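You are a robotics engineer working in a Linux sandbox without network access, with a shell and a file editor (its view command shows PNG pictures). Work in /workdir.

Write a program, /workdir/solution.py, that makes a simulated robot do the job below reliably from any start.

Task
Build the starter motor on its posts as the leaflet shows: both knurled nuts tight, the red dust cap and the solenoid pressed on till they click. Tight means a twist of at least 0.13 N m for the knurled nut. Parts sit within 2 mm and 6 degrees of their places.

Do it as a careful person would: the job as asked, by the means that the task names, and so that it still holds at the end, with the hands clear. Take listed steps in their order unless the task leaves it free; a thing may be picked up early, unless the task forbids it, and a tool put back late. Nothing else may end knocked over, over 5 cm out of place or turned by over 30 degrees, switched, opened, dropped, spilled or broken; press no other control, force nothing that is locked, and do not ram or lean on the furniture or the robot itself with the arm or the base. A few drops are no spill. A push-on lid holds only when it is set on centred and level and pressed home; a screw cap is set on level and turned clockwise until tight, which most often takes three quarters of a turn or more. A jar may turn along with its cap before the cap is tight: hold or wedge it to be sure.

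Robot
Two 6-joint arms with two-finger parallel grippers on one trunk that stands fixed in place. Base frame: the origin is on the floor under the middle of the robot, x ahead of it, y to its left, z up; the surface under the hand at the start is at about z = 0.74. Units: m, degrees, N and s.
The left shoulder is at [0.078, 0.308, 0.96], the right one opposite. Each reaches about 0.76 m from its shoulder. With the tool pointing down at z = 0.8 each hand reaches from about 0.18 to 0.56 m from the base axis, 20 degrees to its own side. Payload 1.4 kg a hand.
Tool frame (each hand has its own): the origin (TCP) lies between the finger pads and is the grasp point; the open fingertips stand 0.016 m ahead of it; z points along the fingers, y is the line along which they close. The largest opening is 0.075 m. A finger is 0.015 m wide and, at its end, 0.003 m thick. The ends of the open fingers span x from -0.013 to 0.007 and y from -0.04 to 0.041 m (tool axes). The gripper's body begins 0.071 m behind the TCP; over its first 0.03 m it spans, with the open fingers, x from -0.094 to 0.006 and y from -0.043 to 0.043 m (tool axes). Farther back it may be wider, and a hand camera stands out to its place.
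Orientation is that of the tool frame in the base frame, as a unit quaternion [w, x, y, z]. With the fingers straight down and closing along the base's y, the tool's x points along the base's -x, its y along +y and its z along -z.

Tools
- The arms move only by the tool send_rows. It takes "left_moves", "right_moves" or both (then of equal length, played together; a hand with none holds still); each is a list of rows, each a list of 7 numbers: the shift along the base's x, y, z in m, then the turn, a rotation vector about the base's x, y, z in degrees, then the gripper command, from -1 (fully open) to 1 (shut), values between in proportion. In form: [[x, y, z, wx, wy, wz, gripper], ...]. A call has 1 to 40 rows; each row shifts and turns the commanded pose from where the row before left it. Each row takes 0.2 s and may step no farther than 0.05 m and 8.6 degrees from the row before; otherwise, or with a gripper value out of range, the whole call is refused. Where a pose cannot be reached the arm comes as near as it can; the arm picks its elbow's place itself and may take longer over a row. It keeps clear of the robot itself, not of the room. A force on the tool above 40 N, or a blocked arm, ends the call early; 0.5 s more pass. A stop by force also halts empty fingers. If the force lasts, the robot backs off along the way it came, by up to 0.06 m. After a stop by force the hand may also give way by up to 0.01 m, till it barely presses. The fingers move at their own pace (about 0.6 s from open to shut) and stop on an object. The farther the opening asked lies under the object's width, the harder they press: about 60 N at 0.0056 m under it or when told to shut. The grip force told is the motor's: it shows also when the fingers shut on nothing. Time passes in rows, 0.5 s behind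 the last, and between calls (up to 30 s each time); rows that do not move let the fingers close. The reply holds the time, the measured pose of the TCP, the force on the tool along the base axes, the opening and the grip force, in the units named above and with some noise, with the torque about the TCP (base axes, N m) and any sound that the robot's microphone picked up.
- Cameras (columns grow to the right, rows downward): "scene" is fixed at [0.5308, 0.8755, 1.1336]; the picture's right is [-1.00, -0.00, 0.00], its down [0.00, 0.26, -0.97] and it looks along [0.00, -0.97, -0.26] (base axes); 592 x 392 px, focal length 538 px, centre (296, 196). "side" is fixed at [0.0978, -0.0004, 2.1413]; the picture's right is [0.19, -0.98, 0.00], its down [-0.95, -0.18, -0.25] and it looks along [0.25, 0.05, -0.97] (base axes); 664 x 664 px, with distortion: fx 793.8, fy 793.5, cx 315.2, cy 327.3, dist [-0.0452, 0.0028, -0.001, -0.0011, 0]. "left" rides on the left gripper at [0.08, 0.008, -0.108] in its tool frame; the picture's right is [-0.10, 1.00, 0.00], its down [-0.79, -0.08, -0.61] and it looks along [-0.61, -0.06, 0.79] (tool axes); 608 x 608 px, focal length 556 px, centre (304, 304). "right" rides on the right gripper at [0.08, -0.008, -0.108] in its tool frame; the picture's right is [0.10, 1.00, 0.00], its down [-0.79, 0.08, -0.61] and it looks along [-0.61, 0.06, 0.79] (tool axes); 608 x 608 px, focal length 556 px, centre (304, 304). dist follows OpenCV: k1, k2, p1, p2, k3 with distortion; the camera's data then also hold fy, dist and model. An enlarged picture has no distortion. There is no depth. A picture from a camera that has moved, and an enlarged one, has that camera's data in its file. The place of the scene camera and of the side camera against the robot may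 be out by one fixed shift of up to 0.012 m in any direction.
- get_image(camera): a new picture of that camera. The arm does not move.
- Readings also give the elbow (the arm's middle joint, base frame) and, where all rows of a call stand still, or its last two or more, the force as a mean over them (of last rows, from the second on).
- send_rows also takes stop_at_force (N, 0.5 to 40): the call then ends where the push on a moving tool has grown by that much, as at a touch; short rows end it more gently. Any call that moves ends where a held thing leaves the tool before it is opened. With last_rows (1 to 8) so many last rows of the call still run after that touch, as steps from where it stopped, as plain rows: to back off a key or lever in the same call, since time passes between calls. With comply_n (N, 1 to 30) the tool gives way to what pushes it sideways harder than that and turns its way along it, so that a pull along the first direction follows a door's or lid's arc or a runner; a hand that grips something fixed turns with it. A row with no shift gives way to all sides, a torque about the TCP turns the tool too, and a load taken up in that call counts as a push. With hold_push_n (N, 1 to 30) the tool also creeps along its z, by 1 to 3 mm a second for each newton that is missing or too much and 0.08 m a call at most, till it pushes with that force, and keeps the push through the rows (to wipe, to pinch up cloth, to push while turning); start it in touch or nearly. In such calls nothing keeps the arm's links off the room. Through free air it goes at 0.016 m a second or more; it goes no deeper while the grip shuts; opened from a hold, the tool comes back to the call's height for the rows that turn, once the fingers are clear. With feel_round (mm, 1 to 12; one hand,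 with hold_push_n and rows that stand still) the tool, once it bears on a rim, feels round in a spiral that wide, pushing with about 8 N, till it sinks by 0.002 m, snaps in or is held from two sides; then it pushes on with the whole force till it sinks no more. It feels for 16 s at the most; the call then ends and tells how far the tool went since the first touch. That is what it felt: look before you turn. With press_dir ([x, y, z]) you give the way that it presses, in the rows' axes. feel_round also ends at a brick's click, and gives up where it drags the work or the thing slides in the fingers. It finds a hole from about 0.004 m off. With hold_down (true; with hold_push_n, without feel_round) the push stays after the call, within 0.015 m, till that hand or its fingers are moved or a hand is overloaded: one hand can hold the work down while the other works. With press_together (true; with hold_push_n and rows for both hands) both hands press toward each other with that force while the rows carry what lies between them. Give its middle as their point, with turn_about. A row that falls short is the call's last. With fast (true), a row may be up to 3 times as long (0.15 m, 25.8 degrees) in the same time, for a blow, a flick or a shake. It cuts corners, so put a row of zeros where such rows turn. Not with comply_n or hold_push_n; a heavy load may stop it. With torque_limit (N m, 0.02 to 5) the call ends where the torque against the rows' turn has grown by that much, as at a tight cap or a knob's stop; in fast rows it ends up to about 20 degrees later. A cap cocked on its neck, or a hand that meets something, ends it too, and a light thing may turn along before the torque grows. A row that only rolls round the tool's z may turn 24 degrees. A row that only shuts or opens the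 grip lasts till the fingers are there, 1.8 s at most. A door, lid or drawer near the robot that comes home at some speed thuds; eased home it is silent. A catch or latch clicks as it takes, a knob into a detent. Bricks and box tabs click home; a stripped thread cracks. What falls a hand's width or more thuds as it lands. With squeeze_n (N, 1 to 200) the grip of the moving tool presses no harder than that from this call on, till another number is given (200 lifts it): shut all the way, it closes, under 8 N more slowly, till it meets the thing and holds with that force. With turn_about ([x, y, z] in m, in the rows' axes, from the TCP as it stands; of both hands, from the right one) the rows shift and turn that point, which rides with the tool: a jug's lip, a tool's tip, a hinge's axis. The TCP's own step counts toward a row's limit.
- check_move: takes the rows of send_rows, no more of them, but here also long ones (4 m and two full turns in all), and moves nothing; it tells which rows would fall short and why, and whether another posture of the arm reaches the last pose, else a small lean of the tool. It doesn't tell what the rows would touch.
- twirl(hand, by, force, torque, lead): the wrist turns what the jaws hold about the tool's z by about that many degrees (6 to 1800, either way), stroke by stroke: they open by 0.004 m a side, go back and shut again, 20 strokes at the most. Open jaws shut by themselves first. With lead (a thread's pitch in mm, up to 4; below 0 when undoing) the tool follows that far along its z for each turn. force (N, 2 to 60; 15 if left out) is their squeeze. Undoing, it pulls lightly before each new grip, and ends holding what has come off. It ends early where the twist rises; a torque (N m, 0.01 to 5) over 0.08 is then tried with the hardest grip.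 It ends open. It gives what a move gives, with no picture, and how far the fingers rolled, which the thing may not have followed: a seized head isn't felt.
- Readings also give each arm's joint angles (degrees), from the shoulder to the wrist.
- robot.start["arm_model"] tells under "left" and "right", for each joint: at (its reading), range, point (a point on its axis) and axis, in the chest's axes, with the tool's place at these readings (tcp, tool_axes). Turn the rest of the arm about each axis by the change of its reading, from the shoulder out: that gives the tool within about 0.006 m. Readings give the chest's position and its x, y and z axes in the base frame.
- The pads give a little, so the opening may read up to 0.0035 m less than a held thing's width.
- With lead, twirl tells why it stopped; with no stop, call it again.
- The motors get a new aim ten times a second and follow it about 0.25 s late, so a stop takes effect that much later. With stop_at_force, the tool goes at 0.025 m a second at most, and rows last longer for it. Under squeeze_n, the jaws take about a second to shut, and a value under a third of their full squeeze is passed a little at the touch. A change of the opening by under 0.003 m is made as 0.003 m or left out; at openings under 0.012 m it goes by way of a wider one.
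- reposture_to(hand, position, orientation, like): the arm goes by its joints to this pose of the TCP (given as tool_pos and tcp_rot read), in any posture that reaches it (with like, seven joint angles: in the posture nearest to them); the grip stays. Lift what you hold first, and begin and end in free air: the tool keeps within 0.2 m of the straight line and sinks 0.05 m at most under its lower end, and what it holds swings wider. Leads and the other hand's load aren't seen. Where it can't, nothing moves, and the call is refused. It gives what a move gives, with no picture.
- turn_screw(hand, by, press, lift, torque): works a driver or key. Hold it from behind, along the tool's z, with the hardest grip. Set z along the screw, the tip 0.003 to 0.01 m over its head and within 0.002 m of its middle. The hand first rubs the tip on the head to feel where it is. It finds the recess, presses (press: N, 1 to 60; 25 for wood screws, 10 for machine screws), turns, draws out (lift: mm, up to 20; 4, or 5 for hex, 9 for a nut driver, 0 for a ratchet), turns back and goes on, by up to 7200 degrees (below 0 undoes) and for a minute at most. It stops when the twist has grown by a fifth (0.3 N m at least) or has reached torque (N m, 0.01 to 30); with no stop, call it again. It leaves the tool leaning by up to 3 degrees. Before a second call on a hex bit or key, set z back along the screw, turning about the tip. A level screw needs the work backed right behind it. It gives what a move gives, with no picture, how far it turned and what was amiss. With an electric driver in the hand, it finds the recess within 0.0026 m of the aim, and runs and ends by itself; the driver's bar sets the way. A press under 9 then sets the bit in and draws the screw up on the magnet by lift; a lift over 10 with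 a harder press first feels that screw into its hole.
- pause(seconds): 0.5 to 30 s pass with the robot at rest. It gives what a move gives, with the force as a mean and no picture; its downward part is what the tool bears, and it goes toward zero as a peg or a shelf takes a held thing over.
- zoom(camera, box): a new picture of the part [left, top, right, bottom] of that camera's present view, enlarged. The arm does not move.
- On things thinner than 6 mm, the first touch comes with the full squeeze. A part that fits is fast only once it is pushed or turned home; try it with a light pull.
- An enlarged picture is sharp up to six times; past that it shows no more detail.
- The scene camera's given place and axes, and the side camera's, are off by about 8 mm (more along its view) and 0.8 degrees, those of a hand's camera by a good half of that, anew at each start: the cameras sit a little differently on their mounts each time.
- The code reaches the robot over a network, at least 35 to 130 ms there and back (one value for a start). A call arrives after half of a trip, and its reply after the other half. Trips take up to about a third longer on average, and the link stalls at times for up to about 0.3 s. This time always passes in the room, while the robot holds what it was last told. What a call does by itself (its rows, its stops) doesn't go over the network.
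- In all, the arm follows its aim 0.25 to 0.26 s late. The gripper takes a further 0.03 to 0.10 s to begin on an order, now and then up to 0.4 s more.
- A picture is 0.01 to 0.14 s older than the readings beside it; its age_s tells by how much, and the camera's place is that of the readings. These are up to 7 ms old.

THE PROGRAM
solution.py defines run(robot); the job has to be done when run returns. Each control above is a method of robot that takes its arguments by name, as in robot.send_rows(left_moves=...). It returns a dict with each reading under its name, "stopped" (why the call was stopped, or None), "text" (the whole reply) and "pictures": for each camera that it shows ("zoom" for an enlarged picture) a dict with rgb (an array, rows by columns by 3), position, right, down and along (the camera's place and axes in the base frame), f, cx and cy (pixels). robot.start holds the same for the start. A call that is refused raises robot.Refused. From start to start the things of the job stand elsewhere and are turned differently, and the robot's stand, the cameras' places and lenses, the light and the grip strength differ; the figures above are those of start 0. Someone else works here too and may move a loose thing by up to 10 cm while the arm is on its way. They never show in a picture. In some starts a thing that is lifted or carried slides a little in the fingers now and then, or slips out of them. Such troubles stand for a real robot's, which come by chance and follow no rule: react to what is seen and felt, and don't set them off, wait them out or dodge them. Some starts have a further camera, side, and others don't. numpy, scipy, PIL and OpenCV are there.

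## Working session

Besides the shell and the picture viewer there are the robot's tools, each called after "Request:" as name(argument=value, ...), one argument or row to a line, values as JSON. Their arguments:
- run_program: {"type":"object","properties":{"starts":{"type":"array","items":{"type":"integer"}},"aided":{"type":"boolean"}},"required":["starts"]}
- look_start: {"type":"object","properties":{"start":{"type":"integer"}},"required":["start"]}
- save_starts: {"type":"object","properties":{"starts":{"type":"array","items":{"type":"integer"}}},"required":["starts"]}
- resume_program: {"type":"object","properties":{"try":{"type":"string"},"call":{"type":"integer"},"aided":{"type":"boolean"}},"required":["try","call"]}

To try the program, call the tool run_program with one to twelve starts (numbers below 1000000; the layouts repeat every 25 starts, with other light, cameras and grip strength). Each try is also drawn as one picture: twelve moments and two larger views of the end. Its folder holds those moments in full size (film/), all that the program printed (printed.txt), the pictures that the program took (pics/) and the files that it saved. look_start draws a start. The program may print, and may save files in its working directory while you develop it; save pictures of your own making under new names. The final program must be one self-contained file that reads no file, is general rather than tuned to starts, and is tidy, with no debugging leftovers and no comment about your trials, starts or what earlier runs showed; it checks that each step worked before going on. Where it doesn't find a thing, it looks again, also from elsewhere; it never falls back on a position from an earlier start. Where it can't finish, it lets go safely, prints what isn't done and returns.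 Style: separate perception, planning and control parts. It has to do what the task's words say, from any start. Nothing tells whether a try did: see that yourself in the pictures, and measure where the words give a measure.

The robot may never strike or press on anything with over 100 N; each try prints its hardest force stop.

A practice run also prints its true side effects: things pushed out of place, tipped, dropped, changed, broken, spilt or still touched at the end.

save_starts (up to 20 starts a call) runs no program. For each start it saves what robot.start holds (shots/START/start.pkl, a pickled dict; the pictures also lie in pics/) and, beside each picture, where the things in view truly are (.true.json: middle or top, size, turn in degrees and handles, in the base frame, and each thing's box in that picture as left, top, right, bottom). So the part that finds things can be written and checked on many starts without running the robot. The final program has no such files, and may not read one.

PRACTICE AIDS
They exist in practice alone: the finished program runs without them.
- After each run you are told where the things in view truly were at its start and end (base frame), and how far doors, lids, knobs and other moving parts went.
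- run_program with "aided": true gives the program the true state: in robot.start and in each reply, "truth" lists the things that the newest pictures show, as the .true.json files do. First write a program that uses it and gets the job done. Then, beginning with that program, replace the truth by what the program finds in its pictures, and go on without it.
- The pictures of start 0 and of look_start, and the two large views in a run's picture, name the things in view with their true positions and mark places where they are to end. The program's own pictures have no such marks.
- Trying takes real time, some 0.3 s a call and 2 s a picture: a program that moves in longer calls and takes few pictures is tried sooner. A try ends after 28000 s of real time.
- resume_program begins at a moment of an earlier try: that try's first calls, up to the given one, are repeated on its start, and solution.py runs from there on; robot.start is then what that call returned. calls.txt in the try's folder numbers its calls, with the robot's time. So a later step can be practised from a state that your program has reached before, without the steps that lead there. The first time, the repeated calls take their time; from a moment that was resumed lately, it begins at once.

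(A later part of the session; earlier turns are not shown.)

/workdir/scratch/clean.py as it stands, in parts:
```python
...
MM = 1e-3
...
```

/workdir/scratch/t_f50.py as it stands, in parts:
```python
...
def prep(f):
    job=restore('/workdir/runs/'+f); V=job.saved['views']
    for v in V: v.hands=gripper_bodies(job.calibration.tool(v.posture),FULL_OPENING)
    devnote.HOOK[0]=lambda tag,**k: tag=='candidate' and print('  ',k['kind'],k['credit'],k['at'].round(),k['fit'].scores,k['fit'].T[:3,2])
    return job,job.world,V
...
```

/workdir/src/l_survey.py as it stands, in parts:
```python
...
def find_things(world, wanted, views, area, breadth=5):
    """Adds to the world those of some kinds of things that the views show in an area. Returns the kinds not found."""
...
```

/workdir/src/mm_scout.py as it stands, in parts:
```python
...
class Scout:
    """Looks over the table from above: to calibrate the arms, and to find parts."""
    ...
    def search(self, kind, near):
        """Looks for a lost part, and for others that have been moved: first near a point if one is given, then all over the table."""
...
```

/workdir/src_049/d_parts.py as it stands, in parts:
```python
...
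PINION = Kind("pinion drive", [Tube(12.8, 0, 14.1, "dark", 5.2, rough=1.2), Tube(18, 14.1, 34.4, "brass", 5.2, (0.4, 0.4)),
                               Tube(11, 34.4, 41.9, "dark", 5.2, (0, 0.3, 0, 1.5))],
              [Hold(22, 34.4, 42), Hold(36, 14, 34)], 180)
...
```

```bash
cd /workdir && cat src/g_world.py
```

```text
from b_kinematics import *
from d_parts import *

ROOMY = 14 * MM
TABLE_ENDS = -0.635, 0.65
LOOSELY_SEATED = (PINION, FORK, CARRIER, PLANET, ARMATURE, PLUNGER, SPRING)
MOUNT = Shape([box(20, 140, -420, 420, 790, 870, "black")]
              + [Tube(65, 870, 1010, "black", at=(60, k * 300)) for k in (-1, 1)])


class Thing:
    """A part, where it was last seen."""

    def __init__(self, kind, T, score=1.0):
        self.kind, self.T, self.score = kind, T, score

    @property
    def body(self):
        return self.kind.shape, self.T

    @property
    def middle(self):
        return apply(self.T, self.kind.shape.middle)


class World:
    """What is known of the work place, in the base frame."""

    def __init__(self, bench):
        self.bench = bench
        self.loose, self.built, self.leaflet, self.unseen, self.failed_tools, self.doubted = [], [], None, [], [], []
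        self._shape = [], HOUSING

    @property
    def fixtures(self):
        return [(HOLDERS, self.bench), (MOUNT, np.eye(4))] + [(LEAFLET, self.leaflet)] * (self.leaflet is not None) + self.unseen

    @property
    def board(self):
        return apply(self.bench, BOARD_MIDDLE)[:2]

    @property
    def board_top(self):
        return self.bench[2, 3] + BOARD_MIDDLE[2]

    def on_board(self, points, beyond=0.0):
        return (np.abs((points[..., :2] - self.board) @ self.bench[:2, :2]) < BOARD_HALF + beyond).all(-1)

    def ground(self, points, beyond=0.0):
        return self.board_top - BOARD_THICKNESS * ~self.on_board(points, beyond)

    def on_motor(self, point):
        x, y, z = apply(inv(self.bench), point) / MM
        return abs(x) < 65 and -85 < y < 35 and z > 25

    def doubt(self, thing):
        """Forgets a loose part. It takes a clear sight to find it in the same place again."""
        self.loose.remove(thing)
        self.doubted.append(thing)

    def is_doubted(self, thing):
        return any(some.kind is thing.kind and np.linalg.norm(some.middle - thing.middle) < 20 * MM for some in self.doubted)

    def failures_near(self, hand, tools):
        """How often a hand has failed at a pose much like each of some poses."""
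        count = np.zeros(len(tools))
        for failed in (tool for side, tool in self.failed_tools if side == hand):
            alike = np.einsum("nij,ij->n", tools[:, :3, :3], failed[:3, :3]) > 2.8
            count += alike & (np.linalg.norm(tools[:, :3, 3] - failed[:3, 3], axis=1) < 0.025)
        return count

    def slide_board(self, bench):
        """Moves the board, with all that stands on it, so that the bench comes to a new pose."""
        change = bench @ inv(self.bench)
        for thing in self.loose:
            if self.on_board(thing.middle):
                thing.T = change @ thing.T
        self.bench = bench

    def motor(self, without=None):
        return [(HOUSING, self.bench)] + [(thing.kind.shape, self.bench @ thing.T) for thing in self.built if thing is not without]

    def built_part(self, kind):
        return next(thing for thing in self.built if thing.kind is kind)

    def count_built(self, kind):
        return sum(thing.kind is kind for thing in self.built)

    def move_built(self, thing, T):
        """Gives a part of the motor a new pose in the bench frame. The carrier takes its planets along."""
        for rider in self.built:
            if thing.kind is CARRIER and rider.kind is PLANET:
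                rider.T = T @ inv(thing.T) @ rider.T
        thing.T = T

    @property
    def carrier_turn(self):
        return yaw_of(self.built_part(CARRIER).T[:3, 0])

    def turn_carrier(self, to):
        """Books the carrier and its planets as turned by an angle from their places."""
        for thing, step in zip(self.built, STEPS):
            if step.kind in (CARRIER, PLANET):
                thing.T = pose(turn(EZ, to)) @ seat_pose(step)

    def drift(self, step, height):
        """How far the base of a step has taken the step's axis sideways, at a height (mm)."""
        if step.base is None:
            return np.zeros(3)
        ideal = seat_pose(*steps_of(step.base))
        point = np.r_[step.seat[:2], height] * MM
        return self.bench[:3, :3] @ (apply(self.built_part(step.base).T @ inv(ideal), point) - point) * [1, 1, 0]

    def seat(self, step):
        return shifted(self.bench @ seat_pose(step), self.drift(step, step.seat[2]) * step.gates[-1].on_base)

    def leaning(self, step, seat):
        """A seat's pose, tipped as its step's part is when the hand brings it."""
        axis = cross(seat[:3, 3] - self.bench[:3, 3], EZ)
        return turned_about(seat, turn(axis, step.lean), seat[:3, 3]) if step.lean else seat

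    def motor_shape(self, without=None):
        """The housing and what is built on it, less the parts that sit loosely, as one shape in the bench frame."""
        firm = [thing for thing in self.built if thing.kind not in LOOSELY_SEATED and thing is not without]
        key = [thing.T.tobytes() for thing in firm]
        if self._shape[0] != key:
            solids = [solid.placed(upright(thing.T, thing.kind.shape.middle)) for thing in firm for solid in thing.kind.shape.solids]
            self._shape = key, Shape(HOUSING.solids + solids, slot=SLOT)
        return self._shape[1]

    def bodies(self, without=None):
        return self.motor(without) + [thing.body for thing in self.loose if thing is not without] + self.fixtures

    def obstacles(self, without=None):
        return Obstacles(self.bodies(without), self.board_top)


def box_distance(*sides):
    outside = np.sqrt(sum(np.maximum(side, 0) ** 2 for side in sides))
    return outside + np.minimum(functools.reduce(np.maximum, sides), 0)


def gripper_distance(points, shut, opened):
    """Distance of points (tool frame) from the gripper, with all that its fingers sweep between two openings."""
    x, y, z = points[..., 0] / MM, np.abs(points[..., 1]) / MM, points[..., 2] / MM
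    front, back, thick = (np.interp(z, FINGER_SECTIONS[::-1, 0], FINGER_SECTIONS[::-1, k]) for k in (1, 2, 3))
    finger = box_distance(np.maximum(x - front, 0.75 * (back - x)),
                          np.maximum(shut / MM / 2 - y, y - opened / MM / 2 - thick), np.abs(z + 27.5) - 43.5)
    body = box_distance(np.abs(x + 44) - 51, y - 46, np.abs(z + 82.5) - 17.5)
    motor = box_distance(np.hypot(x + 44, y) - 31, np.abs(z + 150) - 55)
    camera = np.minimum(box_distance(np.hypot(x - 87, z + 122) - 17, y - 22),
                        box_distance(np.abs(x - 30) - 50, y - 12, np.abs(z + 125) - 7))
    sway = 0.028 * np.clip(5 - z, 0, 150)
    return (np.minimum(np.minimum(finger, body), np.minimum(motor, camera)) - sway) * MM


def finger_rims():
    """Points along the edges of the end of a finger, its pad at y = 0."""
    z = np.array([16, 13.5, 11, 8, 5.5, 1, -4, -9, -14.5, -25, -36, -51.5, -71])
    front, back, thick = (np.interp(z, FINGER_SECTIONS[::-1, 0], FINGER_SECTIONS[::-1, k]) for k in (1, 2, 3))
    return np.vstack([np.c_[x, y, z] for x in (front, back) for y in (0 * z, thick)] + [[0, 0, 16], [0, 2.7, 16]]) * MM


FINGER_RIMS = finger_rims()
BODY_CORNERS = np.array([(x, k * y, z) for k in (-1, 0, 1) for x, y, z in (
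    (7, 46, -65), (-95, 46, -65), (-95, 46, -100), (89, 22, -105), (104, 22, -120), (85, 22, -139), (-44, 31, -200),
    (-75, 0, -200), (-13, 0, -200))]) * MM


def gripper_points(widths):
    """Corners and edges of the gripper at several openings, (n, m, 3)."""
    finger = FINGER_RIMS + np.multiply.outer(widths / 2, EY)[:, None]
    return np.concatenate([finger, finger * [1, -1, 1], np.broadcast_to(BODY_CORNERS, (len(widths), *BODY_CORNERS.shape))], 1)


def transformed(poses, points):
    return points @ poses[:, :3, :3].transpose(0, 2, 1) + poses[:, None, :3, 3]


def localized(poses, points):
    return (points - poses[:, None, :3, 3]) @ poses[:, :3, :3]


# The robot keeps these balls (x, y, z, radius in the tool frame) away from its trunk and its other arm.
HAND_BALLS = np.array([(x, k * y, z, r) for k in (-1, 1) for x, y, z, r in (
    (-62, 43, -73, 55), (-7, 37, -62, 51), (3, 27, 16, 36), (95, 10, -130, 27), (-45, 0, -150, 48))]) * MM
WRIST_REACH = 0.118
# These cover the wrist's motors, in the frame of the link that the hand hinges on, and the end of the forearm.
WRIST_BALLS = np.array([(-52, 0, 0, 34), (-69, 0, 0, 37), (-66, 0, -26, 38), (0, -12, -74, 42), (0, 12, -74, 42)]) * MM
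FOREARM_BALLS = np.array([(0, 0, -55, 42), (0, 0, -110, 42)]) * MM


def wrist_balls(hand, tools):
    """Centres (n, m, 3) and radii of balls that cover an arm's wrist when its hand is at some poses."""
    q, hinges = solve_joints(hand, tools)[0], transformed(tools, WRIST_IN_TOOL[None])
    link, forearm = (ARM_STANDS[hand][:3, :3] @ Rotation.from_euler("ZY", np.c_[-SIDE[hand] * q[:, 0], pitch], degrees=True).as_matrix()
                     for pitch in (q[:, 1:4].sum(1), q[:, 1:3].sum(1) - FOREARM_BEND))
    offsets = [WRIST_BALLS[:, :3] @ link.transpose(0, 2, 1),
               FOREARM_BALLS[:, :3] @ forearm.transpose(0, 2, 1) - WRIST_LINK * link[:, None, :, 2]]
    return hinges + np.concatenate(offsets, 1), np.r_[WRIST_BALLS[:, 3], FOREARM_BALLS[:, 3]]


def wall_gap(world, tools):
    """How far a hand and its wrist stay within the ends of the table, where a wall or shelves may stand."""
    balls = np.vstack([HAND_BALLS, [*WRIST_IN_TOOL, WRIST_REACH]])
    along = transformed(inv(world.bench) @ tools, balls[:, :3])[..., 1]
    return (np.minimum(along - TABLE_ENDS[0], TABLE_ENDS[1] - along) - balls[:, 3]).min(1)


def ground_clearance(world, tools, opened):
    """How far a hand stays from the table, the board and the walls."""
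    opened, room = np.broadcast_to(opened, len(tools)), np.zeros(len(tools))
    for rows in np.array_split(np.arange(len(tools)), len(tools) // 500 + 1):
        points = transformed(tools[rows], gripper_points(opened[rows]))
        room[rows] = np.minimum((points[..., 2] - world.ground(points, 4 * MM)).min(1), wall_gap(world, tools[rows]))
    return room


class Obstacles:
    """Bodies, each a (shape, pose), that a hand has to keep clear of, and the height of the floor under them."""

    def __init__(self, bodies, floor=0.0):
        self.bodies, self.floor = bodies, floor
        self.middles = np.array([apply(T, shape.middle) for shape, T in bodies])
        self.sizes = np.array([shape.radius for shape, _ in bodies])
        self.points = np.vstack([apply(T, shape.patches()[0]) for shape, T in bodies])
        self.radii = np.concatenate([shape.patches()[1] for shape, _ in bodies])
        self.owners = np.repeat(np.arange(len(bodies)), [len(shape.patches()[1]) for shape, _ in bodies])

    def clearance(self, tools, shut, opened, load=None, enough=ROOMY):
        """For each tool pose the least distance from the bodies, up to enough. load: shape and pose of what is held."""
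        shut, opened = (np.broadcast_to(w, len(tools)) for w in (shut, opened))
        if len(tools) > 150:
            return np.concatenate([self.clearance(tools[k:k + 150], shut[k:k + 150], opened[k:k + 150], load, enough)
                                   for k in range(0, len(tools), 150)])

        def distance(points, rows=slice(None)):
            local = localized(tools[rows], points)
            d = gripper_distance(local, shut[rows, None], opened[rows, None])
            return d if load is None else np.minimum(d, load[0].hull_distance(apply(inv(load[1]), local)))

        near = np.flatnonzero((distance(self.middles) < self.sizes + enough).any(0)[self.owners])
        rough = distance(self.points[near, 0])
        least = rough.min(1, initial=enough)
        rows, columns = np.nonzero((rough - self.radii[near] < least[:, None]) & (least[:, None] > -MM))
        fine = distance(self.points[near[columns]], rows).min(1)
        np.minimum.at(least, rows, fine)
        close = (fine < 4 * MM) & (least[rows] > -MM)
        rows, owners = rows[close], self.owners[near[columns[close]]]
        for owner in set(owners.tolist()):
            (shape, T), some = self.bodies[owner], np.unique(rows[owners == owner])
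            rims = transformed(inv(T) @ tools[some], gripper_points(opened[some]))
            least[some] = np.minimum(least[some], shape.distance(rims.reshape(-1, 3)).reshape(len(some), -1).min(1))
        return least

    def tree(self):
        return KDTree(self.points.reshape(-1, 3), balanced_tree=False)

    def wrist_clearance(self, hand, tools):
        centres, radii = wrist_balls(hand, tools)
        distances = self.tree.query(centres, distance_upper_bound=0.08)[0]
        return (np.minimum(distances, centres[..., 2] - self.floor) - radii).min(1)


def trunk_gap(hand, tools):
    x, y, z = transformed(inv(ARM_STANDS[hand]) @ tools, HAND_BALLS[:, :3]).T
    return (box_distance(x - 0.139, np.abs(y) - 0.42, z - 0.87).T - HAND_BALLS[:, 3]).min(1)


def arm_balls(hand, q):
    """Centres and radii of balls that cover an arm."""
    tool, joints, axes = arm_chain(hand, q)
    links = np.vstack([np.linspace(joints[1], joints[2], 4), np.linspace(joints[2], joints[3], 5)[1:], joints[4]])
    links = np.vstack([links, joints[4] + SIDE[hand] * axes[4] * 0.045])
    return np.vstack([links, apply(tool, HAND_BALLS[:, :3])]), np.r_[np.full(len(links), 0.062), HAND_BALLS[:, 3]]


def ball_gap(a, b):
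    return (np.linalg.norm(a[0][:, None] - b[0], axis=2) - a[1][:, None] - b[1]).min()
```

```bash
cd /workdir && cat > scratch/t_f50b.py <<'EOF'
from t_f50 import *
job,w,V=prep('049_start50/find075.pkl')
print(find_things(w,[PINION],V,job.saved['area']),[(t.kind.name,t.middle/MM,t.T[:3,2],t.score) for t in w.loose[-1:]])
EOF
cd scratch && timeout 550 python3 t_f50b.py; cd ..; cat tools/sum.sh; ls dev tools
```

```text
   pinion drive 0.74 [ 422. -300.  759.] [0.71 0.74 0.77] [ 0.99 -0.14 -0.  ]
[] [('pinion drive', array([ 422.36, -300.36,  756.98]), array([ 0.99, -0.14,  0.  ]), np.float64(0.7399376538020538))]
# sum.sh RUN : troubles and outcomes of each start
for d in /workdir/runs/$1_start*; do echo "== $(basename $d)"; grep -E "TROUBLE|GAVE|DONE|CRASH|Error|STEP end|^  File.*src" $d/notes.txt | sed -e 's/ TROUBLE trouble//' | cut -c1-150 | awk '{k=$0; sub(/^ *[0-9]+ [0-9.]+ /,"",k); if(k==p){n++}else{if(n)print "   (x" n+1 ")"; n=0; print}; p=k} END{if(n)print "   (x" n+1 ")"}'; done
dev:
__pycache__
devjob.py
exp_wrist.py
layouts.py
measure.py
peek.py
simple.py
stub.py

tools:
__pycache__
brief.py
build.py
calls.py
crop.py
ends.py
last.sh
lint.py
montage.py
planets.py
plot.py
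sub.py
sum.sh
```

```bash
cd /workdir
sh tools/sum.sh 049
```

```text
== 049_start50
 63 128.8 the pinion drive is not where it was
113 348.5 the pinion drive can't be found
   (x5)
GAVE UP the pinion drive could not be put in its place ['fit the pinion drive']
STEP end call 453 t 816 real 1053 in calls 660 cpu 149 MB 412
== 049_start52
183 473.4 the planet gear is not where it was
246 682.4 the field frame lies otherwise than was planned for
324 867.2 the grip has missed the dust cap
DONE
STEP end call 973 t 1488 real 3488 in calls 3086 cpu 179 MB 362
== 049_start59
471 1425.8 the solenoid has left the hand
DONE
STEP end call 1004 t 1517 real 3345 in calls 2896 cpu 207 MB 363
== 049_start65
 56 105.9 the pinion drive is not where it was
142 397.9 the planet gear lies too deep in the hand
   (x4)
562 1684.2 the solenoid lies otherwise than was planned for
   (x3)
DONE
STEP end call 1193 t 1796 real 4120 in calls 3636 cpu 245 MB 364
== 049_start70
108 293.6 the ring gear is not where it was
167 526.4 the planet gear has shifted in the hand
191 599.9 the hand has met something
   (x4)
DONE
STEP end call 1077 t 1698 real 3873 in calls 3383 cpu 241 MB 367
== 049_start71
 72 161.5 the pinion drive has left the hand
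 89 260.9 the pinion drive can't be found
   (x6)
GAVE UP the pinion drive could not be put in its place ['fit the pinion drive']
STEP end call 408 t 762 real 988 in calls 579 cpu 165 MB 370
== 049_start76
172 500.2 the planet gear lies too deep in the hand
178 550.2 the planet gear is not where it was
DONE
STEP end call 1196 t 1773 real 4224 in calls 3748 cpu 241 MB 368
== 049_start78
 67 162.1 the pinion drive has shifted in the hand
152 416.1 the planet gear lies too deep in the hand
292 809.9 the brush plate has left the hand
DONE
STEP end call 981 t 1493 real 3331 in calls 2881 cpu 208 MB 359
== 049_start79
181 532.8 the planet gear has left the hand
203 622.6 the planet gear lies too deep in the hand
   (x2)
225 758.0 the planet gear has shifted in the hand
294 1006.0 the hand has met something
323 1061.6 the brush plate is not where it was
372 1207.1 the dust cap lies otherwise than was planned for
DONE
STEP end call 1163 t 1845 real 3971 in calls 3526 cpu 221 MB 375
== 049_start81
 73 171.2 the pinion drive has shifted in the hand
250 709.5 the field frame lies otherwise than was planned for
319 869.1 the dust cap is not where it was
475 1393.4 the solenoid lies otherwise than was planned for
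   (x2)
DONE
STEP end call 998 t 1498 real 3345 in calls 2890 cpu 204 MB 378
== 049_start84
118 302.7 the planet gear is not where it was
243 666.4 the gear cover plate has left the hand
510 1466.2 the solenoid has left the hand
DONE
STEP end call 1083 t 1565 real 3416 in calls 2965 cpu 212 MB 368
== 049_start86
 64 144.1 the pinion drive has shifted in the hand
   (x4)
102 420.5 the grip has missed the pinion drive
DONE
STEP end call 1074 t 1806 real 3920 in calls 3408 cpu 252 MB 369
```

```bash
cd /workdir && cat src/o_insertion.py
```

```text
from n_handling import *


class Insertion(Placing):
    """Takes a held part down onto its seat, watched by both hands' cameras. Heights are in mm above the board."""

    def __init__(self, job, transfer):
        super().__init__(job, transfer)
        self.step = self.site.step
        self.gate = self.step.gates[0]
        self.last = self.step.seat[2] + self.give.lift / MM
        self.watchers, self.steady, self.base_turns = [self.hand], False, [0]
        self.least_opening = self.give.opening

    @property
    def seat(self):
        """The seat, right under the middle of the tight spot that is next."""
        drift = self.world.drift(self.step, self.gate.height + self.gate.lead)
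        return shifted(self.world.bench @ seat_pose(self.step), drift * self.gate.on_base)

    def tool_at(self, height):
        return raised(self.tool_for(self.world.leaning(self.step, self.seat)), EZ * (height - self.step.seat[2]) * MM)

    def offset(self, lead=0):
        """Where a point on the part's axis is: its miss across, and the height of the foot."""
        point = apply(inv(self.seat) @ self.tool @ self.load.T, EZ * lead * MM) / MM
        return point + EZ * (self.step.seat[2] - lead)

    @property
    def height(self):
        return self.offset()[2]

    def point(self, height):
        return self.seat[:3, 3] + EZ * (height - self.step.seat[2]) * MM

    def look(self, height):
        """Measures the part against the motor."""
        views, load = self.sight.motor_views(self.watchers, self.point(height)), self.load
        fit = self.sight.measure_load(self.hand, views, self.steady)
        if self.step.base:
            self.sight.measure_built(self.world.built_part(self.step.base), views, self.base_turns)
        note("load", views, [(load.kind.shape, fit.seen_at), (self.world.motor_shape(), [self.world.bench] * 2)], fit=fit,
             anchors=np.array([v.anchor_score for v in views]), moved=motion_between(self.tool @ load.T, fit.T, fit.T[:3, 3]))
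        if not any(view.anchored for view in views):
            raise Stuck("the motor can't be made out")
        if fit.score > 0.4:
            load.T, load.score, self.steady = inv(self.tool) @ fit.T, fit.score, True
        elif fit.count > 20:
            raise Stuck(f"the {load.kind.name} can't be made out in the hand")

    def check_way(self):
        """Makes sure that the hand still has room on the way down, with the part lying in it as it does."""
        tools = np.array([self.tool_at(height) for height in np.linspace(self.gate.height + 3, self.last, 5)])
        width = self.load.width
        room = self.site.others.clearance(tools, width, np.r_[[width] * 4, self.least_opening], enough=MM)
        if room.min() < -1.2 * MM or solve_joints(self.hand, tools)[1].min() < 1.5:
            raise BadGrip(f"the {self.load.kind.name} has shifted in the hand")

    def align(self, above, aside):
        """Brings the part to a height over the next tight spot, so placed that the shoulder alone will swing it in."""
        height, lead, play, _ = self.gate
        rig, hand, dropped = self.rig, self.hand, self.last > height + 1
        if self.height > above + 10:
            rig.go_straight(hand, self.tool_at(above + 5), 0.008, rest=2, free=True)
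        across = max((0.45 if dropped else 0.55) * play, 0.35)
        tolerances = across, across, min(above - height - 1, 1.6), 2.0, 2.0, 1.5 if self.step.kind.period else 10
        for attempt in range(4 if dropped else 3):
            self.look(height + lead)
            self.check_way()
            sink = jacobian(hand, rig.joints(hand), self.point(height + lead))[:3, 1]
            goal = raised(self.tool_at(above), (sink / sink[2] * [1, 1, 0] * (above - height) * (not dropped) + aside) * MM)
            point = apply(self.load.T, EZ * lead * MM)
            note("miss", miss=rig.miss(hand, goal, point, tolerances) * in_metres(tolerances), foot=self.offset(lead))
            if rig.is_within(hand, goal, point, np.multiply(tolerances, 1.25 + 0.15 * attempt)):
                break
            rig.settle(hand, goal, point, tolerances, 7 if dropped else 5)

    def swing_down(self, depth, strain=0.7):
        """Lowers the part with the shoulder alone, until it is at a depth or bears on something."""
        rig, arm = self.rig, self.arm
        for _ in range(5):
            sink = jacobian(self.hand, rig.joints(self.hand), self.point(self.height))[2, 1]
            if self.height < depth + 1 or (arm.way[1] > 0 and arm.strain[1] > strain):
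                break
            rig.step_joints(self.hand, SHOULDER_JOINT * min(self.height - depth, 6) * MM / -sink, rest=1)
            note("swing", foot=self.offset(), strain=arm.strain)
        return self.height < depth + 1.4

    def wiggle(self, push, radius):
        """Bears down lightly and circles about the seat's axis."""
        self.arm.push, centre = push, self.tool_at(self.height)
        circle = [raised(centre, heading(a) * radius * MM * min(a / 270, 1, (900 - a) / 180)) for a in range(45, 901, 45)]
        self.rig.follow(self.hand, circle, rest=1)
        self.arm.push = 0.0
        note("wiggle", foot=self.offset(), strain=self.arm.strain)

    def enter(self, gate, depth):
        """Takes the part through a tight spot, feeling round for it where it does not go in at once."""
        self.gate = gate
        above = max(np.clip(self.height, gate.height + 2, gate.height + 3), self.last)
        for attempt, aside in enumerate((0 * EX, 0 * EX, EY, -EY, -EX, EX)):
            self.align(above, aside * gate.play)
            if self.last > gate.height + 1 or self.goes_in(depth, attempt):
                return
            self.rig.go_straight(self.hand, self.tool_at(above + 1), 0.004, rest=1)
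            self.steady = False
        raise Stuck(f"the {self.load.kind.name} does not go in")

    def goes_in(self, depth, attempt):
        if not self.swing_down(depth):
            self.wiggle(min(1.5 + attempt, 4), min(2 + 0.7 * attempt, 4))
        return self.height < depth + 1.4

    def lower(self):
        """Lets the part down where it is guided."""
        if self.last >= self.step.gates[-1].height - 2.5:
            return
        enough = self.last + (2.5 if self.give.lift else 1.0)
        if self.height > enough + 3:
            self.rig.go_straight(self.hand, self.tool_at(self.last), 0.005, rest=1)
            note("down", foot=self.offset(), strain=self.arm.strain)
        for push in (1.5, 3):
            if self.height > enough and not self.swing_down(enough - 1.5):
                self.wiggle(push, 1.5)
        if self.height > max(self.last, self.step.seat[2] + self.step.slide) + 3.5:
            raise Stuck(f"the {self.load.kind.name} does not go down")

    def approach(self):
        hand, kind, first = self.hand, self.step.kind, self.gate.height
        hover, lowest = self.tool_at(first + 12), self.tool_at(self.last)
        sweep = np.array([raised(hover, self.give.carry), hover, lowest, raised(lowest, self.give.way)])
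        self.mover.go_to(hand, sweep[0])
        self.mover.make_room(hand, sweep[:2])
        if np.linalg.norm(self.give.carry) > 0.03:
            self.sight.anchor(self.sight.picture(hand, self.point(first + 30), 0.12))
            self.rig.settle(hand, sweep[0], EZ * 12 * MM, (1.5, 1.5, 4, 1.2, 1.2, 2.5), 3)
        self.arm.exit = [tool[:3, 3] for tool in sweep[1::-1]]
        self.rig.go_straight(hand, hover, 0.012, rest=2, free=True)
        points = [heading(a) * kind.shape.girth + EZ * z for a in range(0, 360, 45) for z in (0.003, kind.height / 2)]
        self.watchers = self.mover.watch(hand, self.point(first + 3) + np.array(points), self.tool_at(first + 3), sweep)

    def descend(self):
        gates = self.step.gates
        for gate, floor in zip(gates, [gate.height + 2 for gate in gates[1:]] + [self.last]):
            if self.height > gate.height - 1 and self.last < gate.height + 4:
                self.enter(gate, max(gate.height - 3.5, floor, self.last))
        self.lower()

    def run(self):
        """Returns views of the seat after the hand has left it."""
        self.approach()
        self.descend()
        self.let_go(self.give.opening)
        self.withdraw(self.give.way)
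        return self.sight.seat_views(self.watchers, self.step)


class PlanetInsertion(Insertion):
    """A planet is let go once it is seen to have caught its pin, since the ring's rim stops the fingers there."""

    def __init__(self, job, transfer):
        super().__init__(job, transfer)
        self.rim, self.pin = self.step.gates
        self.last, self.least_opening, self.stalls = self.pin.height - 2, self.load.width, 0

    def look(self, height):
        super().look(height)
        fingertips = apply(inv(self.load.T), gripper_points(np.array([self.arm.width]))[0])[:, 2].min() / MM
        self.last = max(self.rim.height - fingertips, self.pin.height - 2.5)

    def check_way(self):
        if self.last > self.pin.height - 0.7 or self.stalls > 3:
            raise BadGrip("the planet gear lies too deep in the hand")
        super().check_way()

    def has_caught(self):
        self.steady = False
        self.look(self.pin.height)
        x, y, height = self.offset()
        tilt = angle_between((self.tool @ self.load.T)[:3, 2], self.world.leaning(self.step, self.seat)[:3, 2])
        note("caught?", foot=self.offset(), tilt=tilt, last=self.last)
        centred = self.steady and self.load.score > 0.5 and math.hypot(x, y) < 1.0
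        caught = centred and height < self.pin.height - 0.7 and tilt < 7
        self.stalls += centred and not caught
        return caught

    def turn_carrier(self):
        """Cranks the carrier round to its place by the pin that the planet has caught. Tells whether it still has it."""
        for _ in range(5 * (self.world.count_built(PLANET) < 2)):
            error = self.world.carrier_turn
            if abs(error) < 3:
                break
            by = np.clip(-error, -15, 15)
            arm = self.seat[:3, 3] - self.world.bench[:3, 3]
            goal = raised(self.tool_at(self.last + 0.3), turn(EZ, by + 1.5 * np.sign(by)) @ arm - arm)
            self.rig.settle(self.hand, goal, self.load.T[:3, 3], (0.5, 0.5, 0.7, 3, 3, 10))
            self.base_turns = np.linspace(0, 1.2 * by, 5)
            caught, self.base_turns = self.has_caught(), [0]
            note("crank", before=error, after=self.world.carrier_turn)
            if not caught:
                return False
        return True

    def descend(self):
        for attempt in range(16):
            self.gate = self.rim if self.height > self.rim.height - 0.5 else self.pin
            above = self.gate.height + 2.5
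            if self.height < above - 1.3:
                self.rig.go_straight(self.hand, raised(self.tool, EZ * (above - self.height) * MM), 0.004, rest=1)
            self.align(above, heading(137 * attempt) * 0.35 * (attempt > 3))
            self.swing_down(self.pin.height + 2 if self.gate is self.rim else self.last - 1, strain=0.45)
            if self.height < self.pin.height + 0.2 and self.has_caught() and self.turn_carrier():
                return
        raise Stuck("the planet gear does not catch its pin")


class PressFit(Insertion):
    """A part that is pressed on till it clicks."""

    def goes_in(self, depth, attempt):
        if not self.swing_down(depth - 2.5):
            self.wiggle(2 + attempt / 2, 2)
        return self.height < depth - 1

    def slide_down(self):
        """Lets the part down until only its catch holds it up."""
        seat = self.step.seat[2]
        for _ in range(4):
            if self.height > seat + 4:
                self.rig.go_straight(self.hand, self.tool_at(max(min(self.height, seat + 6), self.height - 12)), 0.005, rest=1)
                note("down", foot=self.offset(), strain=self.arm.strain)
            self.swing_down(seat)
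            if self.height < seat + 4:
                return
            self.wiggle(3, 1.5)

    def lower(self):
        rig, hand, arm, seat = self.rig, self.hand, self.arm, self.step.seat[2]
        rig.heard = ""
        self.slide_down()
        for push in range(3, 37, 3):
            before = self.offset()
            if "snap" in rig.heard:
                break
            if push == 9:
                rig.play({hand: [arm.aim]}, squeeze_n=max(self.load.kind.squeeze, 40))
            arm.push = push
            rig.play({hand: [arm.aim]}, pace=0.2, rest=1)
            note("press", push=push, foot=self.offset(), strain=arm.strain, F=rig.reply[hand + "_wrist_force"], heard=rig.heard)
            if np.linalg.norm(self.offset() - before) > 9 or math.hypot(*self.offset()[:2]) > 4 + 0.2 * push:
                break
        arm.push = 0.0
        rig.play({hand: [arm.aim]}, pace=0.3, rest=1)
        if "snap" not in rig.heard:
            self.look(seat + 5)
            if self.height > seat + 0.7:
                raise Stuck(f"the {self.load.kind.name} has not clicked")


class NutInsertion(Insertion):
    """A nut is set on the end of its stud, where the thread begins."""

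    THREAD = 164.5

    def goes_in(self, depth, attempt):
        if not self.swing_down(self.THREAD):
            self.wiggle(min(1.5 + attempt, 4), min(1.5 + 0.7 * attempt, 4))
        return self.height < self.THREAD + 2

    def lower(self):
        pass


INSERTIONS = {PLANET: PlanetInsertion, CAP: PressFit, SOLENOID: PressFit, NUT: NutInsertion}


class Nudging(Skill):
    """Turns the carrier toward its place, by pushing a planet round with one fingertip."""

    def __init__(self, job):
        self.sense = -np.sign(job.world.carrier_turn)
        self.nudge = best_nudge(job.world, self.sense)
        if self.nudge is None:
            raise Stuck("there is no way to turn the planet carrier")
        super().__init__(job, self.nudge.hand)
        self.planned, self.watchers = self.nudge.tool, [self.hand]
        self.centre = apply(self.world.bench, PLANET_SET.middle * EZ)
        self.point = apply(inv(self.planned), self.centre)

    def left_to_turn(self):
        self.sight.measure_planets(self.sight.motor_views(self.watchers, self.centre))
        return -self.sense * self.world.carrier_turn

    def approach(self):
        rig, hand, way = self.rig, self.hand, self.nudge.way
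        sweep = np.array([raised(self.planned, way), self.planned])
        self.mover.make_room(hand, sweep)
        self.mover.go_to(hand, sweep[0], self.nudge.opening)
        points = self.centre + np.array([heading(a) * 17 + EZ * 5 for a in range(0, 360, 45)]) * MM
        self.watchers = self.mover.watch(hand, points, self.planned, sweep)
        self.arm.exit = [sweep[0, :3, 3]]
        for goal in (raised(self.planned, unit(way) * 12 * MM), raised(self.planned, unit(way) * 6 * MM), self.planned):
            self.left_to_turn()
            rig.go_straight(hand, goal, 0.006, rest=2, free=True)
            rig.settle(hand, goal, self.point, (0.8, 0.8, 0.9, 2, 2, 1.5), 5)

    def run(self):
        rig, hand, ahead, way = self.rig, self.hand, self.nudge.ahead, self.nudge.way
        self.approach()
        for _ in range(10):
            left = self.left_to_turn()
            pushed = motion_between(self.planned, self.tool, self.centre)[:3] @ ahead
            note("nudge", left=left, pushed=pushed / MM)
            if left < 2 or pushed > NUDGE_SLACK + 5 * MM:
                break
            pushed += np.clip(0.6 * math.radians(left) * PIN_CIRCLE, 0.6, 1.2) * MM
            rig.settle(hand, raised(self.planned, ahead * pushed), self.point, (0.45, 0.45, 0.9, 2, 2, 1.5), 3)
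        rig.go_straight(hand, raised(self.tool, unit(way) * 3 * MM - ahead * 2 * MM), 0.004, rest=1)
        self.withdraw(way)


class Tightening(Skill):
    """Turns a nut down its stud, in strokes about the stud's axis. Heights are in mm above the nut's seat."""

    PITCH, CLEAR, TIGHT = 1.0, 0.15, 0.18

    def __init__(self, job, step, nut, tight):
        self.seat, self.nut, self.tight = job.world.seat(step), nut, tight
        self.axis = np.r_[self.seat[:2, 3], job.world.board_top]
        plan = best_stroke(job.world, self.axis, nut)
        if plan is None:
            raise Stuck("there is no way to turn the nut")
        hand, self.stroke, self.entry = plan
        super().__init__(job, hand)
        self.watchers, self.height, self.at, self.planned = [hand], 0.0, self.entry, self.stroke[len(self.stroke) // 2]

    def tools(self, rows, lift=0.0):
        return raised(self.stroke[rows], np.multiply.outer(self.height + lift, EZ * MM))

    def look(self):
        views = self.sight.motor_views(self.watchers, apply(self.world.bench, self.nut.middle), without=self.nut)
        fit = self.sight.measure_nut(self.nut, views)
        note("nut", views, [(NUT.shape, fit.seen_at)], fit=fit, moved=motion_between(self.seat, fit.T, self.seat[:3, 3]), anchors=np.array([v.anchor_score for v in views]))
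        if fit.score > 0.5 and any(view.anchored for view in views):
            self.height = (fit.T[2, 3] - self.seat[2, 3]) / MM
            self.nut.T = inv(self.world.bench) @ shifted(self.seat, EZ * self.height * MM)

    def swing(self, to, lift=0.0, **options):
        """Turns the hand to a pose of the stroke, rising on the way by lift."""
        if to != self.at:
            rows = [*range(self.at, to, 4 if to > self.at else -4)[1:], to]
            self.rig.follow(self.hand, self.tools(rows, lift * (np.array(rows) != to)), pace=3.0, fast=True, rest=1, **options)
            self.at = to

    def take_hold(self, squeeze):
        self.swing(0, lift=3, free=True)
        self.rig.settle(self.hand, self.tools(0), EZ * 12 * MM, (2.2, 2.2, 1.3, 3, 3, 5), 4)
        self.rig.shut(self.hand, squeeze)
        if abs(self.arm.width - 16.6 * MM) > 2 * MM:
            raise Stuck("the grip has missed the nut")

    def turn(self, rows):
        """Turns the nut on by some poses of the stroke. Tells the twist there, beyond that of a nut that runs free."""
        to = min(self.at + rows, len(self.stroke) - 1)
        self.height -= (to - self.at) * STROKE_STEP / 360 * self.PITCH
        self.swing(to)
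        twist = self.rig.reply[self.hand + "_torque"][2]
        note("turn", at=to, h=round(self.height, 2), w=self.arm.width, T=twist, s6=round(self.arm.strain[5], 2), heard=self.rig.heard)
        return twist - np.median(self.arm.free_twists or [0.04])

    def end_stroke(self, look):
        self.let_go(NUT_OPENING)
        if look:
            self.swing(0, lift=3, free=True)
            self.look()

    def approach(self):
        above = raised(self.stroke[self.entry], EZ * NUT_HEADROOM)
        sweep = np.r_[self.stroke[::6], self.stroke[-1:], above[None]]
        self.mover.make_room(self.hand, sweep)
        self.mover.go_to(self.hand, above, NUT_OPENING)
        points = self.seat[:3, 3] + np.array([heading(a) * 10 + EZ * z for a in range(0, 360, 45) for z in (2, 11)]) * MM
        self.watchers = self.mover.watch(self.hand, points, self.stroke[0], sweep)
        self.look()
        self.rig.settle(self.hand, above, EZ * 12 * MM, (2.5, 2.5, 5, 3, 3, 5), 3)
        self.arm.exit = [above[:3, 3]]
        self.rig.go_straight(self.hand, self.tools(self.entry), 0.012, rest=2, free=True)

    def run_down(self):
        """Spins the nut in whole strokes with a light grip, until it is just clear of its seat."""
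        seen = self.height
        for stroke in range(48):
            rows = int((self.height - self.CLEAR) / self.PITCH * 360 / STROKE_STEP)
            if rows < 12:
                return
            self.take_hold(10 + 5 * (stroke // 16))
            self.turn(rows)
            self.arm.free_twists.append(self.rig.reply[self.hand + "_torque"][2])
            look = stroke % 4 == 3 or rows <= self.at
            self.end_stroke(look)
            if stroke % 12 == 11:
                if self.height > seen - 0.5:
                    break
                seen = self.height
        raise Stuck("the nut does not run down its stud")

    def pull_tight(self):
        """Turns the nut in short steps until the twist has risen, and then on until the jaws have slipped round it."""
        for stroke in range(8):
            self.take_hold(32 + 7 * (stroke // 3))
            twists = []
            while self.at < len(self.stroke) - 1 and max(twists[:-3], default=0) < self.TIGHT:
                twists.append(self.turn(3))
            self.end_stroke(look=True)
            if max(twists[:-2], default=0) >= self.TIGHT and self.height < 0.8:
                return
        raise Stuck("the nut does not get tight")

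    def run(self):
        self.approach()
        self.run_down()
        if self.tight:
            self.pull_tight()
        self.swing(self.entry, lift=3, free=True)
        self.rig.go_straight(self.hand, raised(self.stroke[self.entry], EZ * NUT_HEADROOM), 0.012)
        self.arm.exit = []
```

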